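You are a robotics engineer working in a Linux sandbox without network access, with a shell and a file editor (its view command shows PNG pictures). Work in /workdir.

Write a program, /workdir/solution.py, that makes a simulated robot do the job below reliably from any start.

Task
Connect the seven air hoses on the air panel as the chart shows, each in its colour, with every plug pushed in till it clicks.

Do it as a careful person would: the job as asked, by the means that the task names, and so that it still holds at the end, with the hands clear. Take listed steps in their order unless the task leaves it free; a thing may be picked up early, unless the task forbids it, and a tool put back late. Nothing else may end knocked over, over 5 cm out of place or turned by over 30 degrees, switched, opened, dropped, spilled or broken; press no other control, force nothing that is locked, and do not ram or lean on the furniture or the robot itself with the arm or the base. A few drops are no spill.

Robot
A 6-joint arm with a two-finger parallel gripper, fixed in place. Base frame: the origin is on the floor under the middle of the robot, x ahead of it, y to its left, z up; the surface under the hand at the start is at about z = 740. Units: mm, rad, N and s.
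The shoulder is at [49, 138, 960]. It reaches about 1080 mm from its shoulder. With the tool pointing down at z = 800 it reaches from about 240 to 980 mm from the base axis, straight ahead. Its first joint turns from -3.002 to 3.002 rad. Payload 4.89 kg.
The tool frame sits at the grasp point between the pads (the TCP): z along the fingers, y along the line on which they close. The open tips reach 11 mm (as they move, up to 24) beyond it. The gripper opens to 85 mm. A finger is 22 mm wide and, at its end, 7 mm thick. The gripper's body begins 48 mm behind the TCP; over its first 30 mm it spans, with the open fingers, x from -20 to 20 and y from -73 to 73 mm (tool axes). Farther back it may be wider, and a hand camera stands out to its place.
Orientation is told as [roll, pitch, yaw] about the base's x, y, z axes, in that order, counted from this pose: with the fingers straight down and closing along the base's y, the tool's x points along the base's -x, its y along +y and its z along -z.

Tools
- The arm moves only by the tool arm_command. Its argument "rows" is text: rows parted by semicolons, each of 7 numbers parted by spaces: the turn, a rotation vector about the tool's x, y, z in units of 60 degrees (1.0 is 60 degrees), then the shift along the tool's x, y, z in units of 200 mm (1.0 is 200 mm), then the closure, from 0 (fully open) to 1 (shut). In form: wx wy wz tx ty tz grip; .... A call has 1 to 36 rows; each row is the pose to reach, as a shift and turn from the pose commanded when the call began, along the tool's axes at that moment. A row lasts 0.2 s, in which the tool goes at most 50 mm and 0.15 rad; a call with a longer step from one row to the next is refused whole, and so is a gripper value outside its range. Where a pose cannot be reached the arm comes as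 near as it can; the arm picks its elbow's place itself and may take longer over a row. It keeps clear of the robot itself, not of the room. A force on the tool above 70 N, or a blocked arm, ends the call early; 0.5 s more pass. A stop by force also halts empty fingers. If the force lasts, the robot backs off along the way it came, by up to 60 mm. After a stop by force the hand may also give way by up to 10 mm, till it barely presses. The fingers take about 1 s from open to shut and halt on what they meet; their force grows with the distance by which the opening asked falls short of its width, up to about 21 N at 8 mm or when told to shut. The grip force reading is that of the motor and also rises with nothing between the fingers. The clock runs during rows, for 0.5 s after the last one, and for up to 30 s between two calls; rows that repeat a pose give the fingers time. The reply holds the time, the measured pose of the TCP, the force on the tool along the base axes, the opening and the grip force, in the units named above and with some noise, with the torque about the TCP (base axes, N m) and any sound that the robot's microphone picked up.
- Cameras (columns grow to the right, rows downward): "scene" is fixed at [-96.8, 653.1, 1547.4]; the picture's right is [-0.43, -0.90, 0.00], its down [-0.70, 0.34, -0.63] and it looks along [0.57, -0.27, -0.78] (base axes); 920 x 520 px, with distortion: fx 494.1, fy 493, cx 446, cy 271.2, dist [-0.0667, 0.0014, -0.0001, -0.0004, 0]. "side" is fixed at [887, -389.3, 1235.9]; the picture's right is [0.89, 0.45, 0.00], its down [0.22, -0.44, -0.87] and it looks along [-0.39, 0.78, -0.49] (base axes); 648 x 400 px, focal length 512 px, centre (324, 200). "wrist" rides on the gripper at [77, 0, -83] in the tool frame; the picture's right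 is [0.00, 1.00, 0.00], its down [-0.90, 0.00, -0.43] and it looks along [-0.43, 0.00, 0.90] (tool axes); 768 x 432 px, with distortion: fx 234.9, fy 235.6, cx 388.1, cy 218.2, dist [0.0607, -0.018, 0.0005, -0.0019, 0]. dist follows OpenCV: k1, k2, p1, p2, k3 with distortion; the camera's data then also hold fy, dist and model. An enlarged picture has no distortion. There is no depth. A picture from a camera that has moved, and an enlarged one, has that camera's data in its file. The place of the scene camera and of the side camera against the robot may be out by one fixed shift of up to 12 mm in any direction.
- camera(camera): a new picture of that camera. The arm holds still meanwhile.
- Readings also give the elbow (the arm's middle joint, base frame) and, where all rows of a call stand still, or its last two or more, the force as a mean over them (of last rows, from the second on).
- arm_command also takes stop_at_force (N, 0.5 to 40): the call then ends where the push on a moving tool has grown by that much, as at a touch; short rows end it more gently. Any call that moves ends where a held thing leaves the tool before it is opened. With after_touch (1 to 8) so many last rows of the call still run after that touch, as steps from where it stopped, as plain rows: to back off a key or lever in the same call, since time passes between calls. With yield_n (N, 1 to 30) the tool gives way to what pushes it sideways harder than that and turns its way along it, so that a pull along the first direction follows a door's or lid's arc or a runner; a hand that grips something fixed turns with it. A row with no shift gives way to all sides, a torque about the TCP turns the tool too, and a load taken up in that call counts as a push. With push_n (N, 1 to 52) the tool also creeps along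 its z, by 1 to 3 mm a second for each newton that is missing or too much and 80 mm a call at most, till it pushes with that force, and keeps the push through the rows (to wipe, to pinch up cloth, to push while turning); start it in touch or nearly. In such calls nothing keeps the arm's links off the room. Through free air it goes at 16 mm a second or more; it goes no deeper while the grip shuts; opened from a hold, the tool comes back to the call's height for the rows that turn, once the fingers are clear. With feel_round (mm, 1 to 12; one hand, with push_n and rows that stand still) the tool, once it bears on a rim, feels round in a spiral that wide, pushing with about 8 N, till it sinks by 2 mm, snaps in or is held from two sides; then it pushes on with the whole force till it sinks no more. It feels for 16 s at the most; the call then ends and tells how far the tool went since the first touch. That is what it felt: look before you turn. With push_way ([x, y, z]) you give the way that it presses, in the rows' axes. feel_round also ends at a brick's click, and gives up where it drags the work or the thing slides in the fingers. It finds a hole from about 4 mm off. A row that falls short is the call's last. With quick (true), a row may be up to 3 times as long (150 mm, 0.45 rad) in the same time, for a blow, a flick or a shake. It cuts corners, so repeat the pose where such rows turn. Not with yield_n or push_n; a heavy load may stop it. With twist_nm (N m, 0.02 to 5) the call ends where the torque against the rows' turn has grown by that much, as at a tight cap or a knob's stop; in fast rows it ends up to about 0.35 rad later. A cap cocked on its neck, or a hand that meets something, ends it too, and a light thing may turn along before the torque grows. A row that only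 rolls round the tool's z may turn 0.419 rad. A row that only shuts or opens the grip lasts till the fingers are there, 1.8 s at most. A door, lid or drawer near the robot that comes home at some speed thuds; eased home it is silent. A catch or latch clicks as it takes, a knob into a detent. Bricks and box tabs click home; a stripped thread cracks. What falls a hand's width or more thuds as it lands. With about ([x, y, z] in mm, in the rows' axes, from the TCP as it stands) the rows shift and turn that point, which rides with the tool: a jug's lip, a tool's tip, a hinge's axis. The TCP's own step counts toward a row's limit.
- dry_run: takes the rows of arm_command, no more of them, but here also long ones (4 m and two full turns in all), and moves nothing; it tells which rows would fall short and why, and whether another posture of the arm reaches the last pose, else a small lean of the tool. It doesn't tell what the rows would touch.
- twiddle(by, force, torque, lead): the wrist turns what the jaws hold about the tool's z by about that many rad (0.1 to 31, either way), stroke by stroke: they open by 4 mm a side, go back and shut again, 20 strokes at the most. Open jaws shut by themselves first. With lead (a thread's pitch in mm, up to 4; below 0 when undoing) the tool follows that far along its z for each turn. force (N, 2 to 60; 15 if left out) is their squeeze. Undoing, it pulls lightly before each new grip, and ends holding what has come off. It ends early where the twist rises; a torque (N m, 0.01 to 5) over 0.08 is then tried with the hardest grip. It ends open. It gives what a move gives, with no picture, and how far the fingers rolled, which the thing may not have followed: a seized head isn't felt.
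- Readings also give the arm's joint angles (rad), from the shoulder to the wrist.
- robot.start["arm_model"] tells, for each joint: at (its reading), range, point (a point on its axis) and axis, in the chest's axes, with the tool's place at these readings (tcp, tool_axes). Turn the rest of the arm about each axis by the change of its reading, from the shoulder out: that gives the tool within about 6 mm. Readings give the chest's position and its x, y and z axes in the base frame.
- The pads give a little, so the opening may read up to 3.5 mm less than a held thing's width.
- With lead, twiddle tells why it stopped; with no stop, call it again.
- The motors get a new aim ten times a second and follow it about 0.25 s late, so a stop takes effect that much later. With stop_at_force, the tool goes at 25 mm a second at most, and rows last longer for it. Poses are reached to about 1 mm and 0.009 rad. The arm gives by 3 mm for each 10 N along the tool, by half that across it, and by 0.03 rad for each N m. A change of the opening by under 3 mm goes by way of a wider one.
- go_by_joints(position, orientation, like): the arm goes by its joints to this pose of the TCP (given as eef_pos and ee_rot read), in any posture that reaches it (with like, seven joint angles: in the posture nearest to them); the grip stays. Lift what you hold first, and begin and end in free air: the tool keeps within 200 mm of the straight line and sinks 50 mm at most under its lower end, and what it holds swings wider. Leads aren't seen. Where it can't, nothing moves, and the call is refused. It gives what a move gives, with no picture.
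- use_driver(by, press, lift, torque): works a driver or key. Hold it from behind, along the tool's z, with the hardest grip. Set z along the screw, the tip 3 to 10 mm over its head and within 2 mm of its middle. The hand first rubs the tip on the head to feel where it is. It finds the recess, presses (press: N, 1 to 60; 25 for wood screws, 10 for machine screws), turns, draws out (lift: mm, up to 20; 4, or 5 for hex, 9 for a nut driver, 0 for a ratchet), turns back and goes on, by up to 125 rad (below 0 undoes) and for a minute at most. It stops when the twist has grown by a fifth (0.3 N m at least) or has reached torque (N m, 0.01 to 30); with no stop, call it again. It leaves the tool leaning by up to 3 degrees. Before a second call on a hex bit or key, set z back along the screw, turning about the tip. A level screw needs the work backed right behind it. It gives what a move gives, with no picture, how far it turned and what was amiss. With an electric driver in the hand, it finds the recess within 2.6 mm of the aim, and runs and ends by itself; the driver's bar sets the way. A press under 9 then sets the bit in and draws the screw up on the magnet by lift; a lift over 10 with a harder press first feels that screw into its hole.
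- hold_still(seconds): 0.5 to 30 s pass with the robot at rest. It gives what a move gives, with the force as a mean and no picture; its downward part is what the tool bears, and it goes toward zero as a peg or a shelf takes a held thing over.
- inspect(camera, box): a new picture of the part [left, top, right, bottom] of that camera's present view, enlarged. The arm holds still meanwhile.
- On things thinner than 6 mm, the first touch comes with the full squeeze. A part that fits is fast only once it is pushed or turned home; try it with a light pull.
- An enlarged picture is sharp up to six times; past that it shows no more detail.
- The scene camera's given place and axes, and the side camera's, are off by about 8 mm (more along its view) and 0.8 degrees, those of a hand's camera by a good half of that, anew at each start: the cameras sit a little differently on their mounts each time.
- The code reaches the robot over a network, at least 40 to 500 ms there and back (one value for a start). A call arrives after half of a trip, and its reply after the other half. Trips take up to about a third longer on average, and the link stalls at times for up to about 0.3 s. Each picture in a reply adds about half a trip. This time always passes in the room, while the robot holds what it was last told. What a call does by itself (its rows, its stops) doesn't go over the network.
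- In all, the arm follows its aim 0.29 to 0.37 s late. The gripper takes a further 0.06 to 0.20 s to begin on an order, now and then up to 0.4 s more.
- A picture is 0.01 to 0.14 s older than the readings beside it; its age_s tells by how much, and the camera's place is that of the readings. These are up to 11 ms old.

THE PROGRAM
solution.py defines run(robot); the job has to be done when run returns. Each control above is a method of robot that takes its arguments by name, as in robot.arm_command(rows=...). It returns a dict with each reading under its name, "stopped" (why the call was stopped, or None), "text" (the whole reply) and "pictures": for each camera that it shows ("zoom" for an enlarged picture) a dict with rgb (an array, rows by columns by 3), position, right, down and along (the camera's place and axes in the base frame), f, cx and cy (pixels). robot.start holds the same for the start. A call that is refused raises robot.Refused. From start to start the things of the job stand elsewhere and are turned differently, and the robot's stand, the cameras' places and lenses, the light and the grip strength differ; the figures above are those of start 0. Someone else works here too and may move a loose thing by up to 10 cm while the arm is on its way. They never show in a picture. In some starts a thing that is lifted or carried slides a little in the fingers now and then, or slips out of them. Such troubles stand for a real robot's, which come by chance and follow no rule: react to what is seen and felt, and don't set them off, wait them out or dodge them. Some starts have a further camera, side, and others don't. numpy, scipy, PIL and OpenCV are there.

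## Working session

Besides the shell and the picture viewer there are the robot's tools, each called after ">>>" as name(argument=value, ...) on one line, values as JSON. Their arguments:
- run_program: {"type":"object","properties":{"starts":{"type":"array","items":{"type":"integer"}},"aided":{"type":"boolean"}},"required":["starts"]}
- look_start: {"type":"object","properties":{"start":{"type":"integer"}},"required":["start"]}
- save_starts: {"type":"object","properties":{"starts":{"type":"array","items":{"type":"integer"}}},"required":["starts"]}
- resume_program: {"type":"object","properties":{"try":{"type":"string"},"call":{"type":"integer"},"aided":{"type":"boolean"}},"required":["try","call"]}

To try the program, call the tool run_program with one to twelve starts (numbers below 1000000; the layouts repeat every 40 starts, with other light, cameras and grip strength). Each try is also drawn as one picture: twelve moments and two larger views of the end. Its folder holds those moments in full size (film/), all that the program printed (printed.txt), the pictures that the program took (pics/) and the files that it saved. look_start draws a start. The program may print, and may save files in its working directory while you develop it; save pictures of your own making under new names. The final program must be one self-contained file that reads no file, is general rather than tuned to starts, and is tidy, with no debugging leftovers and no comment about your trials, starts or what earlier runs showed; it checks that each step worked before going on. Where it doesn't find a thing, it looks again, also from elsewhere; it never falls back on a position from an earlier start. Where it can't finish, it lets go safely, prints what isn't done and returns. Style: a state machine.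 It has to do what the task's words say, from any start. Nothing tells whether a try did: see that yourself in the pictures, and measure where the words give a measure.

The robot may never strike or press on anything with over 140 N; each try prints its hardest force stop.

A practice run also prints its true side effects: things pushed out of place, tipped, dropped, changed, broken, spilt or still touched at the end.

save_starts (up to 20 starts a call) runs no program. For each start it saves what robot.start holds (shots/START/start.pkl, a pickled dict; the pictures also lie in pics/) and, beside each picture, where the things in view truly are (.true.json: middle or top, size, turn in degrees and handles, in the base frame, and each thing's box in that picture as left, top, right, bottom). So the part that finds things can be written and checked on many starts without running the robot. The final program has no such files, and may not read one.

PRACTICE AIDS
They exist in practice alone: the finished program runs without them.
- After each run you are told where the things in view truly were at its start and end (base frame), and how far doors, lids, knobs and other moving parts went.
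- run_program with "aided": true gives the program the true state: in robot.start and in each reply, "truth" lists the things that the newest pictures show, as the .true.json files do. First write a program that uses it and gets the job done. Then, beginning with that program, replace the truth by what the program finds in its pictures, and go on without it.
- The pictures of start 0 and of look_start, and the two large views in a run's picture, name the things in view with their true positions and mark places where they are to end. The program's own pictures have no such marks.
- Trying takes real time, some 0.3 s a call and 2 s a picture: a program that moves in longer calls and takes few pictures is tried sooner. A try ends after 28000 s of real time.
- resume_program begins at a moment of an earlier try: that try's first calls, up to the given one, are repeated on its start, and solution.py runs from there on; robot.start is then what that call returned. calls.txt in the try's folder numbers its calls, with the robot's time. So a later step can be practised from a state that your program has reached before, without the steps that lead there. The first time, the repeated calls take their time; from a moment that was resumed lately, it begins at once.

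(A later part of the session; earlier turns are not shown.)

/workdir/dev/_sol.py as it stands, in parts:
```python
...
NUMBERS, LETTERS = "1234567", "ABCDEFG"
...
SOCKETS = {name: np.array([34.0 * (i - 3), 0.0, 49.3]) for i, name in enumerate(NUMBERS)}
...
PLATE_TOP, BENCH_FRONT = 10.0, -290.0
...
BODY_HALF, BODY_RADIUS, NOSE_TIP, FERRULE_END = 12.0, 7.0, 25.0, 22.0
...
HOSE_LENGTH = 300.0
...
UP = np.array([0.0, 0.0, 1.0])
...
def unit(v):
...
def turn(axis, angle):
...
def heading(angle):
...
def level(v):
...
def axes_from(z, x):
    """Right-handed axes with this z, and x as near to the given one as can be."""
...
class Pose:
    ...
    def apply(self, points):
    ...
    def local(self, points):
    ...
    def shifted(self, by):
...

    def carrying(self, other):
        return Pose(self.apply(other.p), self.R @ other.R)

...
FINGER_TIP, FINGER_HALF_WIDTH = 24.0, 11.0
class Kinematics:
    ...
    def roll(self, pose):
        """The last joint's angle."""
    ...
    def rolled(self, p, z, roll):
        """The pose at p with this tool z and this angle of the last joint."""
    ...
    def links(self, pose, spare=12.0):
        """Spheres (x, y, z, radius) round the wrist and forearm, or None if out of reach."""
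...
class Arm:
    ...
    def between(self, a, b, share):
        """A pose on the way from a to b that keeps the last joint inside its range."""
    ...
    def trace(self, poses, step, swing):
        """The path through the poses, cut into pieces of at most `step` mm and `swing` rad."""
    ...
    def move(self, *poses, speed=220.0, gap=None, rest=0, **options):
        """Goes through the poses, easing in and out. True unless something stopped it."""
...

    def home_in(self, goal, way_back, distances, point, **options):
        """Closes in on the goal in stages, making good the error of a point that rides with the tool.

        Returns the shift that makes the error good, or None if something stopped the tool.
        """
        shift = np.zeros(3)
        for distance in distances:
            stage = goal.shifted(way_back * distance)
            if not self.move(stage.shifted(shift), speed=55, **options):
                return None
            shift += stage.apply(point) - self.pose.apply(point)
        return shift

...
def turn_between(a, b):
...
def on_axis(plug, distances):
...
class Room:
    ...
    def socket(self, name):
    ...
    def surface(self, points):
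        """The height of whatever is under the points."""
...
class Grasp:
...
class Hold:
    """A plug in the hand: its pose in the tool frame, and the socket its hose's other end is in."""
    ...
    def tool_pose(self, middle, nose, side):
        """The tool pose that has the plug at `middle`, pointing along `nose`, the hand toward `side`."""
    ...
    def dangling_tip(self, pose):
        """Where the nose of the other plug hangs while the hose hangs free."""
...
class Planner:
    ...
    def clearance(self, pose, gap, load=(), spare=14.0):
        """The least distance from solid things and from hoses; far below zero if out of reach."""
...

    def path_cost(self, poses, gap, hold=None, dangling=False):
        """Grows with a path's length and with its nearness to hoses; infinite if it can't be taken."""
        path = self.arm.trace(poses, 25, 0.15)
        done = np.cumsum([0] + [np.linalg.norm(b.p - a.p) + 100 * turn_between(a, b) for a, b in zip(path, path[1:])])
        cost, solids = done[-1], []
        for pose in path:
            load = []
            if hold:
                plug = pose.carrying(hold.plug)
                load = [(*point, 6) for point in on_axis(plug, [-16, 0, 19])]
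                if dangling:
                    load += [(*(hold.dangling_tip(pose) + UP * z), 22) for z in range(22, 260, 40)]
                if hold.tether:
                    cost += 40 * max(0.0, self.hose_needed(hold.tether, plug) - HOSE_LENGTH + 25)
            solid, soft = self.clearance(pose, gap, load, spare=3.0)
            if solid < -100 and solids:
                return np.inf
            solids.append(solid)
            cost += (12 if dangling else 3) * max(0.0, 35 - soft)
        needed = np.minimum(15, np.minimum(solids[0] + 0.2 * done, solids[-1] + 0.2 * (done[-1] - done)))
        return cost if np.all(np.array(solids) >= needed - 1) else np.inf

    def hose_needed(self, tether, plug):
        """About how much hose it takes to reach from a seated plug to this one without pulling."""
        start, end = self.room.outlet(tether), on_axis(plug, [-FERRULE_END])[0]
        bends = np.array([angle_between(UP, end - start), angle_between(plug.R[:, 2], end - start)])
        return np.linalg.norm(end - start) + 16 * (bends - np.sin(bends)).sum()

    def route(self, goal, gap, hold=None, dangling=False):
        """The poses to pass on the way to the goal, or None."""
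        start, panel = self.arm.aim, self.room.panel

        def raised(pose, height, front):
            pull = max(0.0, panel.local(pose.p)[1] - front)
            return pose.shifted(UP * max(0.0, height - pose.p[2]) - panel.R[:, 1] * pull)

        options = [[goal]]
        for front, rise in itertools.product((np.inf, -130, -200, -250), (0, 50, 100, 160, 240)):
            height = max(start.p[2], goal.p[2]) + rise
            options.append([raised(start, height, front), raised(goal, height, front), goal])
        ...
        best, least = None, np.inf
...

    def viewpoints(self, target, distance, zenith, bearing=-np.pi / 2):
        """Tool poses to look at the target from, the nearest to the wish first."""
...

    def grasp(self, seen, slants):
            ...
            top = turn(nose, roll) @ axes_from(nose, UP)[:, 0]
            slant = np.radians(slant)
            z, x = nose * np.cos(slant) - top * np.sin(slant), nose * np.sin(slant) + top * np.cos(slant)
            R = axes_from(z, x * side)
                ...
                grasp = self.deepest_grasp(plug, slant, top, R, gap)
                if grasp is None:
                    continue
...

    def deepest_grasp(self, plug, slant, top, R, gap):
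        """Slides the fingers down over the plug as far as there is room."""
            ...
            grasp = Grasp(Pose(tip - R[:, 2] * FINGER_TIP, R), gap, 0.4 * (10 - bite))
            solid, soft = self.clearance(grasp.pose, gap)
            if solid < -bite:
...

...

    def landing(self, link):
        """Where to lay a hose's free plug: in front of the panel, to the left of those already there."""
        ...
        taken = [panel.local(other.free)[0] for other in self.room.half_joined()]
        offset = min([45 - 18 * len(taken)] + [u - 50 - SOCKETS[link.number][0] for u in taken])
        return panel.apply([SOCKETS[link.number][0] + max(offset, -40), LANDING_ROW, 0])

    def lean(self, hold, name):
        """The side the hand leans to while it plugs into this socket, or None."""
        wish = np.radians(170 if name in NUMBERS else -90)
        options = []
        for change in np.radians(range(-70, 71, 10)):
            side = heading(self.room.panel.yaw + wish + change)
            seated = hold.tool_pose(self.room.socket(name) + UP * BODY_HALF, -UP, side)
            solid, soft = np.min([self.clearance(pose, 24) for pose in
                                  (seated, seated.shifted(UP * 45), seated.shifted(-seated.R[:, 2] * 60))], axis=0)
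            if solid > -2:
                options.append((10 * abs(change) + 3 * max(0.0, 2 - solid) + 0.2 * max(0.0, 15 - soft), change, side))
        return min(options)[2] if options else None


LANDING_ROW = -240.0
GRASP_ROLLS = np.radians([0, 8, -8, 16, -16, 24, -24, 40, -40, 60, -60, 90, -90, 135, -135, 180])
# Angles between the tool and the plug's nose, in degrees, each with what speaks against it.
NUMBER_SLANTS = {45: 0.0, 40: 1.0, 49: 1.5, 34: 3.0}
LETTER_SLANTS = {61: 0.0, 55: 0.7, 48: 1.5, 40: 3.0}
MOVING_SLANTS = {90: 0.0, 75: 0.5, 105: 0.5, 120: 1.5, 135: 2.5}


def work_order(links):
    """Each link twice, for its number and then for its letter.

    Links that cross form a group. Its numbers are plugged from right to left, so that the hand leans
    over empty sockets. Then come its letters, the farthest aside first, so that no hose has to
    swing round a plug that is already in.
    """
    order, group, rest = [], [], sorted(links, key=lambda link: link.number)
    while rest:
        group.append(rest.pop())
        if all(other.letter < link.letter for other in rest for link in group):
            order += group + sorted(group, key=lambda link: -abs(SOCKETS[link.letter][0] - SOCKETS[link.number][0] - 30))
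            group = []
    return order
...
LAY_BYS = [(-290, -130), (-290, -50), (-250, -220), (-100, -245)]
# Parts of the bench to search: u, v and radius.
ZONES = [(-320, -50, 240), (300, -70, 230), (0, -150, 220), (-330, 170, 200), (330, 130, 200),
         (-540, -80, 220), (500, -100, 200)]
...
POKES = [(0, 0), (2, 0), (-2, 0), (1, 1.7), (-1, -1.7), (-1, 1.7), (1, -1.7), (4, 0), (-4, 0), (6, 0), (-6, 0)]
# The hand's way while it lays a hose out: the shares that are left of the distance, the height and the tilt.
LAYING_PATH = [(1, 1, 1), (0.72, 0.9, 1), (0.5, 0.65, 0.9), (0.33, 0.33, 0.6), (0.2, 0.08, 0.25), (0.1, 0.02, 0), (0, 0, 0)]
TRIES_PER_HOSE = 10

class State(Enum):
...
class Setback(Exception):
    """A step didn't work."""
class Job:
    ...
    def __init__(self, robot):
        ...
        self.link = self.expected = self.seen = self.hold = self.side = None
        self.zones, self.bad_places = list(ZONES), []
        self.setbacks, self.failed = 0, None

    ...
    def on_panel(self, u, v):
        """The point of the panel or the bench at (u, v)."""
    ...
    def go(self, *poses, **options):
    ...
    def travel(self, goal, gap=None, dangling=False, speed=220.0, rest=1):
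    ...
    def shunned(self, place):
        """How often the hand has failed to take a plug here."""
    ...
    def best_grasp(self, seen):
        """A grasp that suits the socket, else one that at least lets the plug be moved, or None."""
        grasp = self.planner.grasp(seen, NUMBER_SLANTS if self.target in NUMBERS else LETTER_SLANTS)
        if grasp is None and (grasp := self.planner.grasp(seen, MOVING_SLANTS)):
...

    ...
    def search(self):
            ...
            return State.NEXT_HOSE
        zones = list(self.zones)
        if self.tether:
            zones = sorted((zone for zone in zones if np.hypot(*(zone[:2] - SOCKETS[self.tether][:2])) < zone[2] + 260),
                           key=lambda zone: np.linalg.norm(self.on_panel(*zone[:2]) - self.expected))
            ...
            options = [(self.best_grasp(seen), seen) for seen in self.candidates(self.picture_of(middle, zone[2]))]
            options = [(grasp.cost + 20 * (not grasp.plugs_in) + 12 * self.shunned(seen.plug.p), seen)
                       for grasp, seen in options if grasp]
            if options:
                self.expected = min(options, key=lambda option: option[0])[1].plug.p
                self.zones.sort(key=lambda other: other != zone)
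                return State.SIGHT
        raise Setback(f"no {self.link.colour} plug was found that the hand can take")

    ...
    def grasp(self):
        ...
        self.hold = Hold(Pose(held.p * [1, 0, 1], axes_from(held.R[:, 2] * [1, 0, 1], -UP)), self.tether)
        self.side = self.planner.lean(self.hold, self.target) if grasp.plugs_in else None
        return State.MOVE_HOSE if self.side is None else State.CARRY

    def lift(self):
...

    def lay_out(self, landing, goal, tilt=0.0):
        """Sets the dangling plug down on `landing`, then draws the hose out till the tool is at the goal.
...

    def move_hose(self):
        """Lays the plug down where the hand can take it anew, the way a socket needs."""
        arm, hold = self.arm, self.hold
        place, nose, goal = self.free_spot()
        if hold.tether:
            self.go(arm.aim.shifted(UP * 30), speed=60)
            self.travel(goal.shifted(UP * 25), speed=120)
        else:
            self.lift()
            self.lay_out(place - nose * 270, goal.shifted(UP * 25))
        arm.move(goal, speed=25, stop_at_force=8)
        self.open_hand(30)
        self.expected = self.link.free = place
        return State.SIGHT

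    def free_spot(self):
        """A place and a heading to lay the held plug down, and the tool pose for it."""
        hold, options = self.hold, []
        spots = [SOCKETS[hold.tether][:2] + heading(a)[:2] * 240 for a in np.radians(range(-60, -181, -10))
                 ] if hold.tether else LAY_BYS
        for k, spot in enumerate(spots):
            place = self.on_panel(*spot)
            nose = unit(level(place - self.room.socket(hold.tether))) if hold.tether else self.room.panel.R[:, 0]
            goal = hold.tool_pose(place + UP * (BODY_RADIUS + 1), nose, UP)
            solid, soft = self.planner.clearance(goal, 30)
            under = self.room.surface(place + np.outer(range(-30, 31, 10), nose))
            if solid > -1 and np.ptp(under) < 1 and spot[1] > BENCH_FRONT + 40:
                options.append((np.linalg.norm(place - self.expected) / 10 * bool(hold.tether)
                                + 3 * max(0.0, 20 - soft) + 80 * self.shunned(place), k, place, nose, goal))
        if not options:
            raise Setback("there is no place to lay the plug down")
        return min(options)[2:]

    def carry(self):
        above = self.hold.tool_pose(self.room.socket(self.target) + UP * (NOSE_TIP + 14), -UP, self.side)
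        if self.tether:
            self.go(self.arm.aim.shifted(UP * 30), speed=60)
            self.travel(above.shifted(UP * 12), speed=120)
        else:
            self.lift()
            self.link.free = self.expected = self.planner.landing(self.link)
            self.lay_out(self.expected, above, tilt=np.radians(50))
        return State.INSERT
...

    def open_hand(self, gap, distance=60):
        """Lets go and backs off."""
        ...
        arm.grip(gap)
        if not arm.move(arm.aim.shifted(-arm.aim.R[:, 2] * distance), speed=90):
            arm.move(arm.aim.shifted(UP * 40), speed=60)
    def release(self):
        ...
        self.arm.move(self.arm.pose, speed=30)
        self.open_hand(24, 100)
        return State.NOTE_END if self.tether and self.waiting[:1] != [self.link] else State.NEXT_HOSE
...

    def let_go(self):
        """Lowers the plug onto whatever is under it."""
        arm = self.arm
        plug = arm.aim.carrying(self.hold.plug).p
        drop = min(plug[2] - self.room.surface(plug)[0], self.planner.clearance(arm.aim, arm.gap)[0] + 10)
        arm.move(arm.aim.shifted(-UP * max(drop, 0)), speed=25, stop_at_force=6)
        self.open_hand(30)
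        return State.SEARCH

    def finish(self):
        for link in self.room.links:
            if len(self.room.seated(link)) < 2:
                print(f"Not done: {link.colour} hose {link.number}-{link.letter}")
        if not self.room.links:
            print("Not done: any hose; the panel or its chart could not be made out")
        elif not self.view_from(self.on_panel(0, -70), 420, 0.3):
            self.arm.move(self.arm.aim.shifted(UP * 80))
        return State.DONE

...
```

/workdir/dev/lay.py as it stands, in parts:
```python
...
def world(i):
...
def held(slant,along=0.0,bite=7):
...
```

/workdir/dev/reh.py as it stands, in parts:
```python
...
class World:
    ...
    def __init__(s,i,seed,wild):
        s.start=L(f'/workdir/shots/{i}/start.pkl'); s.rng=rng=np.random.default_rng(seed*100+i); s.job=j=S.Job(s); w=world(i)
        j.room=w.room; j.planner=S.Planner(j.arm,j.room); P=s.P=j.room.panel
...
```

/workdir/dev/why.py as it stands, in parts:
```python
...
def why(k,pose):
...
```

```bash
cd /workdir; cat > dev/ed.py <<'E'
def sub(p,a,b):
    p='/workdir/'+p; s=open(p).read(); assert s.count(a)==1,(p,s.count(a),a); open(p,'w').write(s.replace(a,b))
def cut(p,a,b,new=''):
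    p='/workdir/'+p; s=open(p).read(); i=s.index(a); j=s.index(b,i) if b else len(s); open(p,'w').write(s[:i]+new+s[j:])
A,B,C,D,E,F,G=['src/'+n+'.py' for n in ('a_geom','b_panel','c_arm','d_plugs','e_room','f_plan','g_job')]
E
dev/py - <<'EOF'
from ed import *
cut(F,'    def path_cost','    def hose_needed','''    def path_cost(self, poses, gap, hold=None, dangling=False):
        """Grows with a path's length and with its nearness to hoses; infinite if it can't be taken."""
        path = self.arm.trace(poses, 25, 0.15)
        reached = [self.arm.kinematics.links(pose, 3.0) is not None for pose in path]
        first = int(np.argmax(reached))
        if first > 4 or not all(reached[first:]):
            return np.inf
        path = path[first:]
        done = np.cumsum([0] + [np.linalg.norm(b.p - a.p) + 100 * turn_between(a, b) for a, b in zip(path, path[1:])])
        cost, solids = done[-1], []
        for pose in path:
            load = []
            if hold:
                plug = pose.carrying(hold.plug)
                load = [(*point, 6) for point in on_axis(plug, [-16, 0, 19])]
                if dangling:
                    tip = hold.dangling_tip(pose)
                    load += [(*(tip + UP * z), 22) for z in range(22, 260, 40)]
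                    cost += max(0.0, BENCH_FRONT + 90 - self.room.panel.local(tip)[1])
                if hold.tether:
                    cost += 40 * max(0.0, self.hose_needed(hold.tether, plug) - HOSE_LENGTH + 25)
            solid, soft = self.clearance(pose, gap, load, spare=3.0)
            solids.append(solid)
            cost += (12 if dangling else 3) * max(0.0, 35 - soft)
        needed = np.minimum(15, np.minimum(solids[0] + 0.2 * done, solids[-1] + 0.2 * (done[-1] - done)))
        return cost if np.all(np.array(solids) >= needed - 1) else np.inf

''')
cut(F,'        options = [[goal]]','    def viewpoints','''        def length(poses):
            return sum(np.linalg.norm(b.p - a.p) for a, b in zip([start] + poses, poses))

        if self.arm.kinematics.links(goal, 3.0) is None:
            return None
        options, level_with = [[goal]], max(start.p[2], goal.p[2])
        for front, rise in itertools.product((np.inf, -130, -200, -250), (0, 50, 100, 160, 240)):
            options.append([raised(start, level_with + rise, front), raised(goal, level_with + rise, front), goal])
        best, least = None, np.inf
        for poses in sorted(options, key=length):
            if length(poses) < least - 150 and (cost := self.path_cost([start] + poses, gap, hold, dangling)) < least:
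                best, least = poses, cost
        if best is None:
            costed = ((self.path_cost([start] + poses, gap, hold, dangling), poses) for poses in self.detours(goal))
            clear = list(itertools.islice((option for option in costed if np.isfinite(option[0])), 5))
            best = min(clear, key=lambda option: option[0])[1] if clear else None
        return best

    def detours(self, goal):
        """Ways to the goal through a pose beside the straight line, ever farther from it."""
        start, draw = self.arm.aim, np.random.default_rng(0).uniform
        for spread in np.linspace(0.4, 1.2, 250):
            middle = self.arm.between(start, goal, draw(0.25, 0.75))
            place = middle.p + spread * draw([-150, -150, -30], [150, 150, 200])
            via = self.arm.kinematics.rolled(place, unit(middle.R[:, 2] + spread * draw(-0.6, 0.6, 3) - UP * 0.2),
                                             self.arm.kinematics.roll(middle))
            if self.arm.kinematics.links(via) is not None:
                yield [start.shifted(UP * draw(0, 60)), via, goal.shifted(UP * draw(0, 60)), goal]

''')
cut(F,'    def lean(','LANDING_ROW =','''    def lean(self, hold, name):
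        """What speaks against plugging into this socket with this hold, and the side the hand best leans to."""
        wish = np.radians(170 if name in NUMBERS else -90)
        best = (np.inf, None)
        for change in sorted(np.radians(range(-70, 71, 10)), key=abs):
            if 10 * abs(change) >= best[0]:
                break
            side = heading(self.room.panel.yaw + wish + change)
            seated = hold.tool_pose(self.room.socket(name) + UP * BODY_HALF, -UP, side)
            solid, soft = np.min([self.clearance(pose, 24) for pose in
                                  (seated, seated.shifted(UP * 40), seated.shifted(-seated.R[:, 2] * RETREAT))], axis=0)
            cost = 10 * abs(change) + 3 * max(0.0, 1 - solid) + 0.2 * max(0.0, 15 - soft)
            if solid > -2 and cost < best[0]:
                best = (cost, side)
        return best

    def plugging_slants(self, name):
        """The slants with which the hand can plug into this socket, each with what speaks against it."""
        slants = {}
        for slant, extra in (NUMBER_SLANTS if name in NUMBERS else LETTER_SLANTS).items():
            cost, side = self.lean(Hold(plug_in_hand(np.radians(slant), 6.0)), name)
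            if side is not None:
                slants[slant] = extra + cost
        return slants


def plug_in_hand(slant, bite):
    """A plug's pose in the tool frame, with the fingers reaching `bite` past its axis and short of its nose."""
    frame = Pose(UP * FINGER_TIP, axes_from([np.sin(slant), 0, np.cos(slant)], -UP))
    return Pose(frame.apply([bite - FINGER_HALF_WIDTH * abs(np.cos(slant)), 0,
                             FINGER_HALF_WIDTH * abs(np.sin(slant)) - 8.5]), frame.R)


RETREAT = 45.0
''')
cut(F,'''            slant = np.radians(slant)
            z, x''','                if grasp is None:','''            slant, frame = side * np.radians(slant), Pose(plug.p, axes_from(nose, top))
            R = frame.R @ plug_in_hand(slant, 0).R.T
            if R[2, 2] < -0.4 and (side > 0 or slant < -STEEPEST_PLUGGING):
                options.append((extra + 25 * abs(R[2, 1]) + abs(roll) + (side < 0), len(options), slant, R))
        for base, _, slant, R in sorted(options):
            if best is not None and base >= best.cost:
                break
            for gap, narrow in ((32.0, 0.0), (24.0, 2.0)):
                grasp = self.deepest_grasp(plug, slant, R, gap)
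''')
cut(F,'    def deepest_grasp','            solid, soft = self.clearance(grasp.pose','''    def deepest_grasp(self, plug, slant, R, gap):
        """Slides the fingers down over the plug as far as there is room."""
        for bite in np.arange(10, 3.9 if abs(slant) < STEEPEST_PLUGGING else 0.9, -0.5):
            grasp = Grasp(Pose(plug.p - R @ plug_in_hand(slant, bite).p, R), gap, 0.4 * (10 - bite))
''')
sub(F,"slant, frame = side * np.radians(slant), Pose(plug.p, axes_from(nose, top))\n            R = frame.R @ plug_in_hand(slant, 0).R.T","slant = side * np.radians(slant)\n            R = axes_from(nose, top) @ plug_in_hand(slant, 0).R.T")
sub(F,"MOVING_SLANTS = {","STEEPEST_PLUGGING = np.radians(70)\nMOVING_SLANTS = {")
sub(F,"offset = min([45 - 18 * len(taken)] + [u - 50 - SOCKETS[link.number][0] for u in taken])","offset = min([55 - 30 * len(taken)] + [u - 60 - SOCKETS[link.number][0] for u in taken])")
sub(F,"max(offset, -40)","max(offset, -45)")
sub(G,"self.planner.grasp(seen, NUMBER_SLANTS if self.target in NUMBERS else LETTER_SLANTS)","self.planner.grasp(seen, self.planner.plugging_slants(self.target))")
sub(G,"self.planner.lean(self.hold, self.target) if","self.planner.lean(self.hold, self.target)[1] if")
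sub(G,"self.open_hand(24, 100)","self.open_hand(24)")
sub(G,"def open_hand(self, gap, distance=60):","def open_hand(self, gap):")
sub(G,"-arm.aim.R[:, 2] * distance), speed=90","-arm.aim.R[:, 2] * RETREAT), speed=90")
# lay-out as a planned path
cut(G,'    def lay_out','    def move_hose','''    def lay_out(self, path):
        self.travel(path[0], dangling=True, speed=150, rest=6)
        self.go(*path[1:], speed=100)

''')
sub(F,'    def landing(','''    def laying(self, hold, landing, goal, tilt=0.0):
        """Poses that set the dangling plug down on `landing` and draw the hose out till the tool is at the goal.

        At first the held plug's tail is tilted toward the landing, which turns the hose's bend that way.
        """
        middle = goal.apply(hold.plug.p)
        back = unit(level(landing - middle))

        def tilted(share):
            R = turn(np.cross(UP, back), tilt * share)
            return Pose(middle + R @ (goal.p - middle), R @ goal.R)

        start = landing - hold.dangling_tip(tilted(1))
        return [tilted(share).shifted(level(start) * out + UP * start[2] * height) for out, height, share in LAYING_PATH]

    def landing(''')
cut(G,"# The hand's way while it lays","TRIES_PER_HOSE")
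sub(F,"LANDING_ROW = -240.0\n","""LANDING_ROW = -240.0
# The hand's way while it lays a hose out: the shares that are left of the distance, the height and the tilt.
LAYING_PATH = [(1, 1.15, 1), (1, 1, 1), (0.72, 0.9, 1), (0.5, 0.65, 0.9), (0.33, 0.33, 0.6), (0.2, 0.08, 0.25),
               (0.1, 0.02, 0), (0, 0, 0)]
""")
sub(G,"self.lay_out(self.expected, above, tilt=np.radians(50))","self.lay_out(self.planner.laying(self.hold, self.expected, above, np.radians(50)))")
sub(G,"self.lay_out(place - nose * 270, goal.shifted(UP * 25))","self.lay_out(self.planner.laying(hold, place - nose * 270, goal.shifted(UP * 25)))")
EOF
cat > /tmp/t6.py <<'E'
from why import *
for sl in (45,61,120,-90): print(sl,S.plug_in_hand(np.radians(sl),7).p,held(sl).plug.p)
for i in (6,23,29,5):
  j=world(i); k=j.arm.kinematics; P=j.room.panel
  for sl in (90,120,-90):
    h=S.Hold(S.plug_in_hand(np.radians(sl),6)); place=P.apply([-290,-130,0]); nose=P.R[:,0]
    path=j.planner.laying(h,place-nose*270,h.tool_pose(place+UP*33,nose,UP))
    print(i,sl,why(k,path[0]),'|',why(k,path[-1])[:22])
E
dev/py /tmp/t6.py
```

```text
45 [-1.06  0.   24.04] [-1.06  0.   24.04]
61 [ 1.79  0.   23.09] [ 0.81  0.   22.54]
120 [ 0.14  0.   22.19] [-0.75  0.   22.7 ]
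-90 [-2.5  0.  17. ] [19.5  0.  31. ]
6 90 far 821 | ok  out 621 span 625 z
6 120 ok  out 652 span 750 zc 0.49 lift 0.66 bend 0.82 pitch 1.59 roll -1.35 | ok  out 601 span 603 z
6 -90 far 821 | ok  out 621 span 625 z
23 90 far 858 | ok  out 650 span 654 z
23 120 ok  out 688 span 779 zc 0.48 lift 0.79 bend 0.61 pitch 1.55 roll -1.26 | ok  out 618 span 620 z
23 -90 far 858 | ok  out 650 span 654 z
29 90 far 877 | ok  out 671 span 675 z
29 120 ok  out 709 span 799 zc 0.48 lift 0.89 bend 0.43 pitch 1.47 roll -1.26 | ok  out 640 span 642 z
29 -90 far 877 | ok  out 671 span 675 z
5 90 ok  out 640 span 761 zc -0.00 lift 0.64 bend 0.74 pitch 1.39 roll -1.32 | ok  out 575 span 580 z
5 120 ok  out 594 span 704 zc 0.50 lift 0.50 bend 1.06 pitch 1.60 roll -1.50 | ok  out 574 span 577 z
5 -90 ok  out 640 span 761 zc -0.00 lift 0.64 bend 0.74 pitch 1.39 roll 1.82 | ok  out 575 span 580 z
```

```bash
cd /workdir; dev/py - <<'EOF'
from ed import *
sub(F,'def laying(self, hold, landing, goal, tilt=0.0):','def laying(self, hold, landing, goal, tilt):')
sub(F,'''        At first the held plug's tail is tilted toward the landing, which turns the hose's bend that way.
''','''        At first the hand is tilted about the held plug by the rotation vector `tilt`.
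''')
sub(F,"        back = unit(level(landing - middle))\n","")
sub(F,"R = turn(np.cross(UP, back), tilt * share)","R = turn(tilt, share)")
sub(G,"            self.lay_out(self.planner.laying(self.hold, self.expected, above, np.radians(50)))","""            tail_forward = unit(np.cross(UP, self.expected - self.room.socket(self.target))) * np.radians(50)
            self.lay_out(self.planner.laying(self.hold, self.expected, above, tail_forward))""")
cut(G,'    def move_hose','    def carry','''    def move_hose(self):
        """Lays the plug down where the hand can take it anew, the way a socket needs."""
        arm, hold = self.arm, self.hold
        place, path = self.free_spot()
        if hold.tether:
            self.go(arm.aim.shifted(UP * 30), speed=60)
            self.travel(path[0], speed=120)
        else:
            self.lift()
            self.lay_out(path)
        arm.move(path[-1].shifted(-UP * 24), speed=25, stop_at_force=8)
        self.open_hand(30)
        self.expected = self.link.free = place
        return State.SIGHT

    def free_spot(self):
        """A place to lay the held plug down, and the poses that lead to 25 mm above it."""
        hold, panel, options = self.hold, self.room.panel, []
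        spots = [SOCKETS[hold.tether][:2] + heading(np.radians(a))[:2] * radius for a in range(-50, -151, -10)
                 for radius in (165, 235)] if hold.tether else LAY_BYS
        for k, spot in enumerate(spots):
            place = self.on_panel(*spot)
            nose = unit(level(place - self.room.socket(hold.tether))) if hold.tether else panel.R[:, 0]
            above = hold.tool_pose(place + UP * (BODY_RADIUS + 25), nose, UP)
            solid, soft = self.planner.clearance(above.shifted(-UP * 24), 30)
            under = self.room.surface(place + np.outer(range(-22, 27, 8), nose))
            if solid < -1 or np.ptp(under) > 1 or spot[1] < BENCH_FRONT + 40:
                continue
            cost = 3 * max(0.0, 30 - soft) + 80 * self.shunned(place)
            if hold.tether:
                options.append((cost + np.linalg.norm(place - self.expected) / 10, k, place, [above]))
                continue
            for tilt in (0.0, 0.4, 0.7):
                path = self.planner.laying(hold, place - nose * 270, above, panel.R[:, 0] * tilt)
                if self.arm.kinematics.links(path[0], 25) is not None and np.isfinite(
                        self.planner.path_cost(path, self.arm.gap, hold)):
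                    options.append((cost + 5 * tilt + k, k, place, path))
                    break
        if not options:
            raise Setback("there is no place to lay the plug down")
        return min(options)[2:]

''')
cut(G,'    def let_go','    def finish','''    def let_go(self):
        """Lowers the plug onto the bench, well away from its edge if the arm can get there."""
        arm, hold = self.arm, self.hold
        plug = arm.aim.carrying(hold.plug)
        if not hold.tether and plug.p[2] > self.room.panel.p[2] + 100:
            for spot in sorted(SAFE_SPOTS, key=lambda spot: np.linalg.norm(self.on_panel(*spot) - plug.p)):
                above = hold.tool_pose(self.on_panel(*spot) + UP * 120, self.room.panel.R[:, 1], UP)
                route = self.planner.route(above, arm.gap, hold)
                if route and arm.move(*route, speed=100):
                    break
        plug = arm.aim.carrying(hold.plug)
        drop = min(plug.p[2] - self.room.surface(plug.p)[0], self.planner.clearance(arm.aim, arm.gap)[0] + 10)
        arm.move(arm.aim.shifted(-UP * max(drop, 0)), speed=25, stop_at_force=6)
        self.open_hand(30)
        self.expected = plug.p
        return State.SEARCH

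''')
sub(G,"# Parts of the bench to search","SAFE_SPOTS = [(-300, -60), (-310, -120), (300, -70), (310, -120)]\n# Parts of the bench to search")
# search order
cut(G,'        zones = list(self.zones)','        for zone in zones','''        zones = ZONES
        if self.tether:
            zones = sorted((zone for zone in zones if np.hypot(*(zone[:2] - SOCKETS[self.tether][:2])) < zone[2] + 260),
                           key=lambda zone: np.linalg.norm(self.on_panel(*zone[:2]) - self.expected))
''')
sub(G,"                self.zones.sort(key=lambda other: other != zone)\n","")
sub(G,"self.zones, self.bad_places = list(ZONES), []","self.bad_places = []")
sub(G,"grasp.cost + 20 * (not grasp.plugs_in) + 12 * self.shunned(seen.plug.p), seen)","grasp.cost + 20 * (not grasp.plugs_in) + 12 * self.shunned(seen.plug.p)\n                        + np.linalg.norm(seen.plug.p - middle) / 20, seen)")
# force guard
sub(C,'''            if not self.move(stage.shifted(shift), speed=55, **options):
                return None''','''            if not self.move(stage.shifted(shift), speed=55) or np.linalg.norm(self.force) > 6:
                return None''')
sub(C,"def home_in(self, goal, way_back, distances, point, **options):","def home_in(self, goal, way_back, distances, point):")
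sub(C,"or None if something stopped the tool.","or None if the tool met something.")
EOF
cat > dev/reh.sh <<'E'
#!/bin/bash
export OMP_NUM_THREADS=1 OPENBLAS_NUM_THREADS=1
cd /workdir; timeout 500 dev/py dev/reh.py 0 20 $1 $2 > /tmp/r1.txt 2>&1 & sleep 1; timeout 500 dev/py dev/reh.py 20 40 $1 $2 > /tmp/r2.txt 2>&1; wait; cat /tmp/r1.txt /tmp/r2.txt > /tmp/r.txt; echo clean: $(grep -c ' 14 t.*\[\]$' /tmp/r.txt); grep -v ' 14 t.*\[\]$' /tmp/r.txt | cut -c1-250
E
sed -i 's/n<400/n<160/' dev/reh.py; time dev/reh.sh 0 0
```

```text
clean: 39
29 [-154. -784.] 12 t1305 cpu20 moves2 [] SEARCH: no yellow plug was found that the hand c   ^ SEARCH2 [ 500. -195.  281.] SEARCH: no yellow plug was found that the hand c   ^ SEARCH2 [ 500. -179.  286.] SEARCH: no yellow plug was found that the hand
real	3m1.203s
user	5m44.366s
sys	0m1.056s
```

```bash
cd /workdir && ls && wc -l src/* && cat src/a_geom.py src/b_panel.py
```

```text
dev
pics
runs
shots
solution.py
src
start0
view
  190 src/a_geom.py
  108 src/b_panel.py
  204 src/c_arm.py
  236 src/d_plugs.py
   85 src/e_room.py
  266 src/f_plan.py
  420 src/g_job.py
 1509 total
"""Connects the seven air hoses of the air panel as its chart shows.

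Lengths are in mm, angles in rad, forces in N. The panel's frame has its origin on the bench
under socket 4, u along the numbered row (1 to 7), v toward the chart and z up.
"""
import itertools
from dataclasses import dataclass
from enum import Enum, auto
from functools import lru_cache

import cv2
import numpy as np
from scipy.optimize import least_squares
from scipy.spatial import cKDTree
from scipy.spatial.transform import Rotation

# ------------------------------------------------------------------ the things of the job

BENCH_Z = 740.0
NUMBERS, LETTERS = "1234567", "ABCDEFG"
COLOURS = ("blue", "yellow", "red")
SOCKETS = {name: np.array([34.0 * (i - 3), 0.0, 49.3]) for i, name in enumerate(NUMBERS)}
SOCKETS.update({name: np.array([u, -106.0, 45.3])
                for name, u in zip(LETTERS, (-168.0, -126.0, -62.0, 30.0, 86.0, 124.0, 176.0))})
BORE_RADIUS, RING_RADIUS = 4.8, 9.5
PLATE_TOP, BENCH_FRONT = 10.0, -290.0
# Solid parts of the panel: u from, u to, v from, v to, height, brightness seen from above.
PANEL_PARTS = (
    (-200, 200, -200, 48, PLATE_TOP, 0.8), (-192, 192, -85, -18, 35, 1.0),
    (-148, 148, 0, 18, 32, 0.7), (-123, 123, -15, 42, 39, 0.8), (-116, 116, 17, 42, 52, 0.15),
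    (-184, -110, -122, -90, 36, 0.25), (-178, -116, -180, -122, 36, 0.45),
    (-96, 44, -120, -92, 36, 0.55), (-76, -48, -120, -92, 36, 0.25), (16, 44, -120, -92, 36, 0.25),
    (71, 139, -140, -90, 36, 0.15), (80, 130, -178, -140, 30, 0.8),
    (163, 189, -119, -93, 36, 0.25), (169, 183, -168, -119, 30, 0.55))

# A plug: a coloured hexagonal body between a steel nose and a steel ferrule, measured along its axis.
BODY_HALF, BODY_RADIUS, NOSE_TIP, FERRULE_END = 12.0, 7.0, 25.0, 22.0
PLUG_CORNERS = np.array([[radius * np.cos(a), radius * np.sin(a), side * along] for side in (-1, 1)
                         for radius, along in ((7.9, 11.1), (7.2, 11.8)) for a in np.radians(range(30, 390, 60))])
PLUG_ENDS = np.array([(16, 4.3), (19, 4.3), (22, 4.3), (-18, 5.8), (-22, 4.5), (-26, 4), (-31, 4)], float)
HOSE_LENGTH = 300.0
# The chart: a leaning board with a row of colour tiles and lines between two rows of nodes.
CHART_LEAN, CHART_HALF_WIDTH, CHART_HEIGHT, CHART_DEPTH = np.radians(30), 212.0, 303.0, 230.0
TILE_MIDDLES, TILE_HALF, TILE_ROW = 58.0 * np.arange(-3, 4), 27.0, 36.0
NUMBER_ROW, LETTER_ROW = 218.0, 124.0

UP = np.array([0.0, 0.0, 1.0])
TOOL_DOWN = np.diag([-1.0, 1.0, -1.0])


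# ------------------------------------------------------------------ geometry

def unit(v):
    v = np.asarray(v, float)
    return v / np.maximum(np.linalg.norm(v, axis=-1, keepdims=True), 1e-12)


def turn(axis, angle):
    return Rotation.from_rotvec(np.asarray(axis, float) * angle).as_matrix()


def heading(angle):
    return np.array([np.cos(angle), np.sin(angle), 0.0])


def level(v):
    return np.asarray(v, float) * [1, 1, 0]


def azimuth(v):
    return float(np.arctan2(v[1], v[0]))


def wrap(angle):
    return (angle + np.pi) % (2 * np.pi) - np.pi


def angle_between(a, b):
    return float(np.arccos(np.clip(unit(a) @ unit(b), -1, 1)))


def axes_from(z, x):
    """Right-handed axes with this z, and x as near to the given one as can be."""
    z = unit(z)
    x = unit(x - z * (x @ z))
    return np.array([x, np.cross(z, x), z]).T


@dataclass
class Pose:
    p: np.ndarray
    R: np.ndarray

    def apply(self, points):
        return np.asarray(points, float) @ self.R.T + self.p

    def local(self, points):
        return (np.asarray(points, float) - self.p) @ self.R

    def shifted(self, by):
        return Pose(self.p + by, self.R)

    def carrying(self, other):
        return Pose(self.apply(other.p), self.R @ other.R)

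    def seeing(self, other):
        return Pose(self.local(other.p), self.R.T @ other.R)

    @property
    def yaw(self):
        return azimuth(self.R[:, 0])


def upright(x, y, z, yaw):
    return Pose(np.array([x, y, z], float), turn(UP, yaw))


# ------------------------------------------------------------------ pictures

class View:
    """A picture with its camera; `mount` corrects the camera's place and axes."""

    def __init__(self, picture, mount=None, gains=None):
        self.rgb = np.ascontiguousarray(picture["rgb"][..., :3])
        self.given = Pose(np.array(picture["position"], float),
                          axes_from(np.array(picture["along"], float), np.array(picture["right"], float)))
        self.focal = np.array([picture["f"], picture.get("fy", picture["f"])], float)
        self.centre = np.array([picture["cx"], picture["cy"]], float)
        self.dist = np.array(picture.get("dist", np.zeros(5)), float)
        self.size = np.array(self.rgb.shape[1::-1])
        self.gains = np.ones(3, np.float32) if gains is None else gains
        self.cache = {}
        self.remount(np.zeros(6) if mount is None else mount)

    def remount(self, mount):
        self.pose = Pose(self.given.apply(mount[:3]), self.given.R @ turn(mount[3:6], 1.0))

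    def project(self, points):
        """Pixels of the points; those behind or far beside the camera land outside the picture."""
        d = self.pose.local(points)
        depth = np.maximum(d[..., 2], 1e-3)
        x, y = d[..., 0] / depth, d[..., 1] / depth
        r2 = x * x + y * y
        if self.dist.any():
            k1, k2, p1, p2, _ = self.dist
            r = np.minimum(r2, 3.6)
            gain = 1 + k1 * r + k2 * r * r
            x, y = (x * gain + (2 * p1 * x * y + p2 * (r + 2 * x * x)) * (r2 < 3.6),
                    y * gain + (2 * p2 * x * y + p1 * (r + 2 * y * y)) * (r2 < 3.6))
        return np.clip(np.stack([x, y], -1) * self.focal + self.centre, -3e4, 3e4)

    def rays(self, pixels):
        q = (np.asarray(pixels, float).reshape(-1, 2) - self.centre) / self.focal
        if self.dist.any():
            q = cv2.undistortPoints(q[:, None], np.eye(3), self.dist)[:, 0]
        return unit(np.c_[q, np.ones(len(q))]) @ self.pose.R.T

    def inside(self, pixels, margin=0):
        return np.all((pixels >= margin) & (pixels <= self.size - 1 - margin), axis=-1)

    def pixels_per_mm(self, point):
        return self.focal[0] / max(self.pose.local(point)[2], 1.0)

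    def sample(self, image, points):
        return read_pixels(image, self.project(points))

    def balanced(self):
        if "balanced" not in self.cache:
            self.cache["balanced"] = self.rgb.astype(np.float32) * self.gains
        return self.cache["balanced"]


def read_pixels(image, pixels):
    """The image's values at fractional pixels of any array shape; zero outside."""
    flat = np.asarray(pixels, np.float32).reshape(-1, 2)
    padded = np.zeros((-(-max(len(flat), 1) // 1024) * 1024, 2), np.float32)
    padded[:len(flat)] = flat
    values = cv2.remap(image, padded.reshape(-1, 1024, 2), None, cv2.INTER_LINEAR)
    return values.reshape(len(padded), -1)[:len(flat)].reshape(np.shape(pixels)[:-1] + image.shape[2:])


def grid(xs, ys, z):
    gx, gy = np.meshgrid(xs, ys)
    return np.stack([gx, gy, np.full(gx.shape, float(z))], -1)


def brassiness(rgb):
    r, g, b = np.moveaxis(rgb, -1, 0)
    return (np.minimum(r, 1.25 * g) - b) / (np.maximum(r, b) + 25)


# ------------------------------------------------------------------ finding the panel

def panel_pattern(cell, yaw):
    """The panel seen from above: its brightness, its brass, and where the pattern counts."""
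    span = np.arange(-250, 250 + cell / 2, cell)
    u, v, _ = np.moveaxis(grid(span, span, 0) @ turn(UP, yaw) + [0, -75, 0], -1, 0)
    light = np.full(u.shape, 0.45, np.float32)
    for u0, u1, v0, v1, _, shade in PANEL_PARTS:
        light[(u > u0) & (u < u1) & (v > v0) & (v < v1)] = shade
    brass = np.zeros(u.shape, np.float32)
    for s in SOCKETS.values():
        brass += np.exp(-((u - s[0]) ** 2 + (v - s[1]) ** 2) / 130)
    area = (np.abs(u) < 205) & (v > -185) & (v < 55)
    return light, brass, area.astype(np.float32)


def correlation(image, pattern, area):
    pattern = (pattern - np.average(pattern, weights=area)) * area
    total = cv2.matchTemplate(image, area, cv2.TM_CCORR)
    spread = cv2.matchTemplate(image * image, area, cv2.TM_CCORR) - total ** 2 / area.sum()
    return (cv2.matchTemplate(image, pattern, cv2.TM_CCORR)
            / np.sqrt((np.maximum(spread, 0) + 1e-4 * area.sum()) * (pattern ** 2).sum()))


def match_panel(view, middle, reach, yaws, cell):
    """The best place for the panel within `reach` of `middle`, and how well it matches (0 to 1)."""
    span = np.arange(-reach - 250, reach + 250 + cell / 2, cell / 2)
    top = view.sample(view.balanced(), grid(middle[0] + span, middle[1] + span, BENCH_Z + 42))
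    brass = np.clip(brassiness(top) - cv2.blur(brassiness(top), (int(40 / cell) * 2 + 1,) * 2), 0, None)
    light, brass = (cv2.GaussianBlur(image.astype(np.float32), (0, 0), 1.5)[::2, ::2].copy()
                    for image in (top.mean(-1) / 255, brass))
    best = (-1.0, None)
    for yaw in yaws:
        want_light, want_brass, area = panel_pattern(cell, yaw)
        score = (correlation(light, want_light, area) + correlation(brass, want_brass, area)) / 2
        row, col = np.unravel_index(score.argmax(), score.shape)
        if score[row, col] > best[0]:
            found = upright(middle[0] - reach + col * cell, middle[1] - reach + row * cell, BENCH_Z, yaw)
            best = (float(score[row, col]), Pose(found.apply([0, 75, 0]), found.R))
    return best


def find_panel(view):
    """Searches all the bench within the arm's reach."""
    _, rough = match_panel(view, np.zeros(2), 1000, np.radians(np.arange(0, 360, 5)), 10)
    return refind_panel(view, rough, 30, 6)


def refind_panel(view, panel, reach, degrees):
    yaws = panel.yaw + np.radians(np.arange(-degrees, degrees + 0.1, 0.75))
    return match_panel(view, panel.apply([0, -75, 0]), reach, yaws, 2.5)


def measure_socket(view, near, reach):
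    """The pixel of the middle of a socket's bore, or None where it isn't seen cleanly."""
    scale = view.pixels_per_mm(near)
    if not view.inside(view.project(near), (RING_RADIUS + 2) * scale):
        return None
    if "brass" not in view.cache:
        view.cache["brass"] = brassiness(view.balanced()).astype(np.float32)
    brass = view.cache["brass"]
    angles = np.linspace(0, 2 * np.pi, 36, endpoint=False)
    ring = np.c_[np.cos(angles), np.sin(angles), 0 * angles]
    span = np.arange(-reach, reach + 0.1, 0.6)
    spots = (near + grid(span, span, 0)).reshape(-1, 1, 3)
    rise = (view.sample(brass, spots + ring[::2] * (BORE_RADIUS + 1.6))
            - view.sample(brass, spots + ring[::2] * (BORE_RADIUS - 1.6)))
    middle = spots[(rise.mean(1) - 0.7 * rise.std(1)).argmax(), 0]
    radii = np.linspace(BORE_RADIUS - 2, BORE_RADIUS + 2, 33)
    for _ in range(3):
        profile = view.sample(brass, middle + ring[:, None] * radii[:, None])
        slope = np.clip(np.diff(profile, axis=1), 0, None) ** 2
        edge = (slope * (radii[1:] + radii[:-1]) / 2).sum(1) / (slope.sum(1) + 1e-12)
        terms = np.c_[ring[:, :2], np.ones(len(ring))]
        fit = np.linalg.lstsq(terms, edge, rcond=None)[0]
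        middle = middle + [fit[0], fit[1], 0]
    contrast = profile[:, -4:].mean(1) - profile[:, :4].mean(1)
    clean = (np.std(terms @ fit - edge) < 0.2 and abs(fit[2] - BORE_RADIUS) < 0.6
             and contrast.min() > 0.08)
    return view.project(middle) if clean else None


def fit_panel(sightings, panel, mount):
    """The panel's pose and the hand camera's mounting error that explain the sockets seen.

    `sightings` lists (view, socket name, pixel). Also returns each sighting's error in mm.
    """
    views = list({id(view): view for view, _, _ in sightings}.values())
    groups = [[i for i, s in enumerate(sightings) if s[0] is view] for view in views]
    sockets = np.array([SOCKETS[name] for _, name, _ in sightings])
    pixels = np.array([pixel for _, _, pixel in sightings])
    scale = np.array([view.pixels_per_mm(panel.apply(SOCKETS[name])) for view, name, _ in sightings])

    def errors(x):
        places, error = upright(*x[:4]).apply(sockets), np.zeros_like(pixels)
        for view, members in zip(views, groups):
            view.remount(x[4:])
            error[members] = (view.project(places[members]) - pixels[members]) / scale[members, None]
        return error

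    def misfit(x):
        return np.r_[errors(x).ravel(), x[4:7] / 60, x[7:] * 10, (x[2] - BENCH_Z) / 100]

    x = least_squares(misfit, np.r_[panel.p, panel.yaw, mount], loss="soft_l1", f_scale=0.2,
                      x_scale=[1, 1, 1, 0.005, 1, 1, 1, 0.005, 0.005, 0.005]).x
    return upright(*x[:4]), x[4:], np.linalg.norm(errors(x), axis=1)
```

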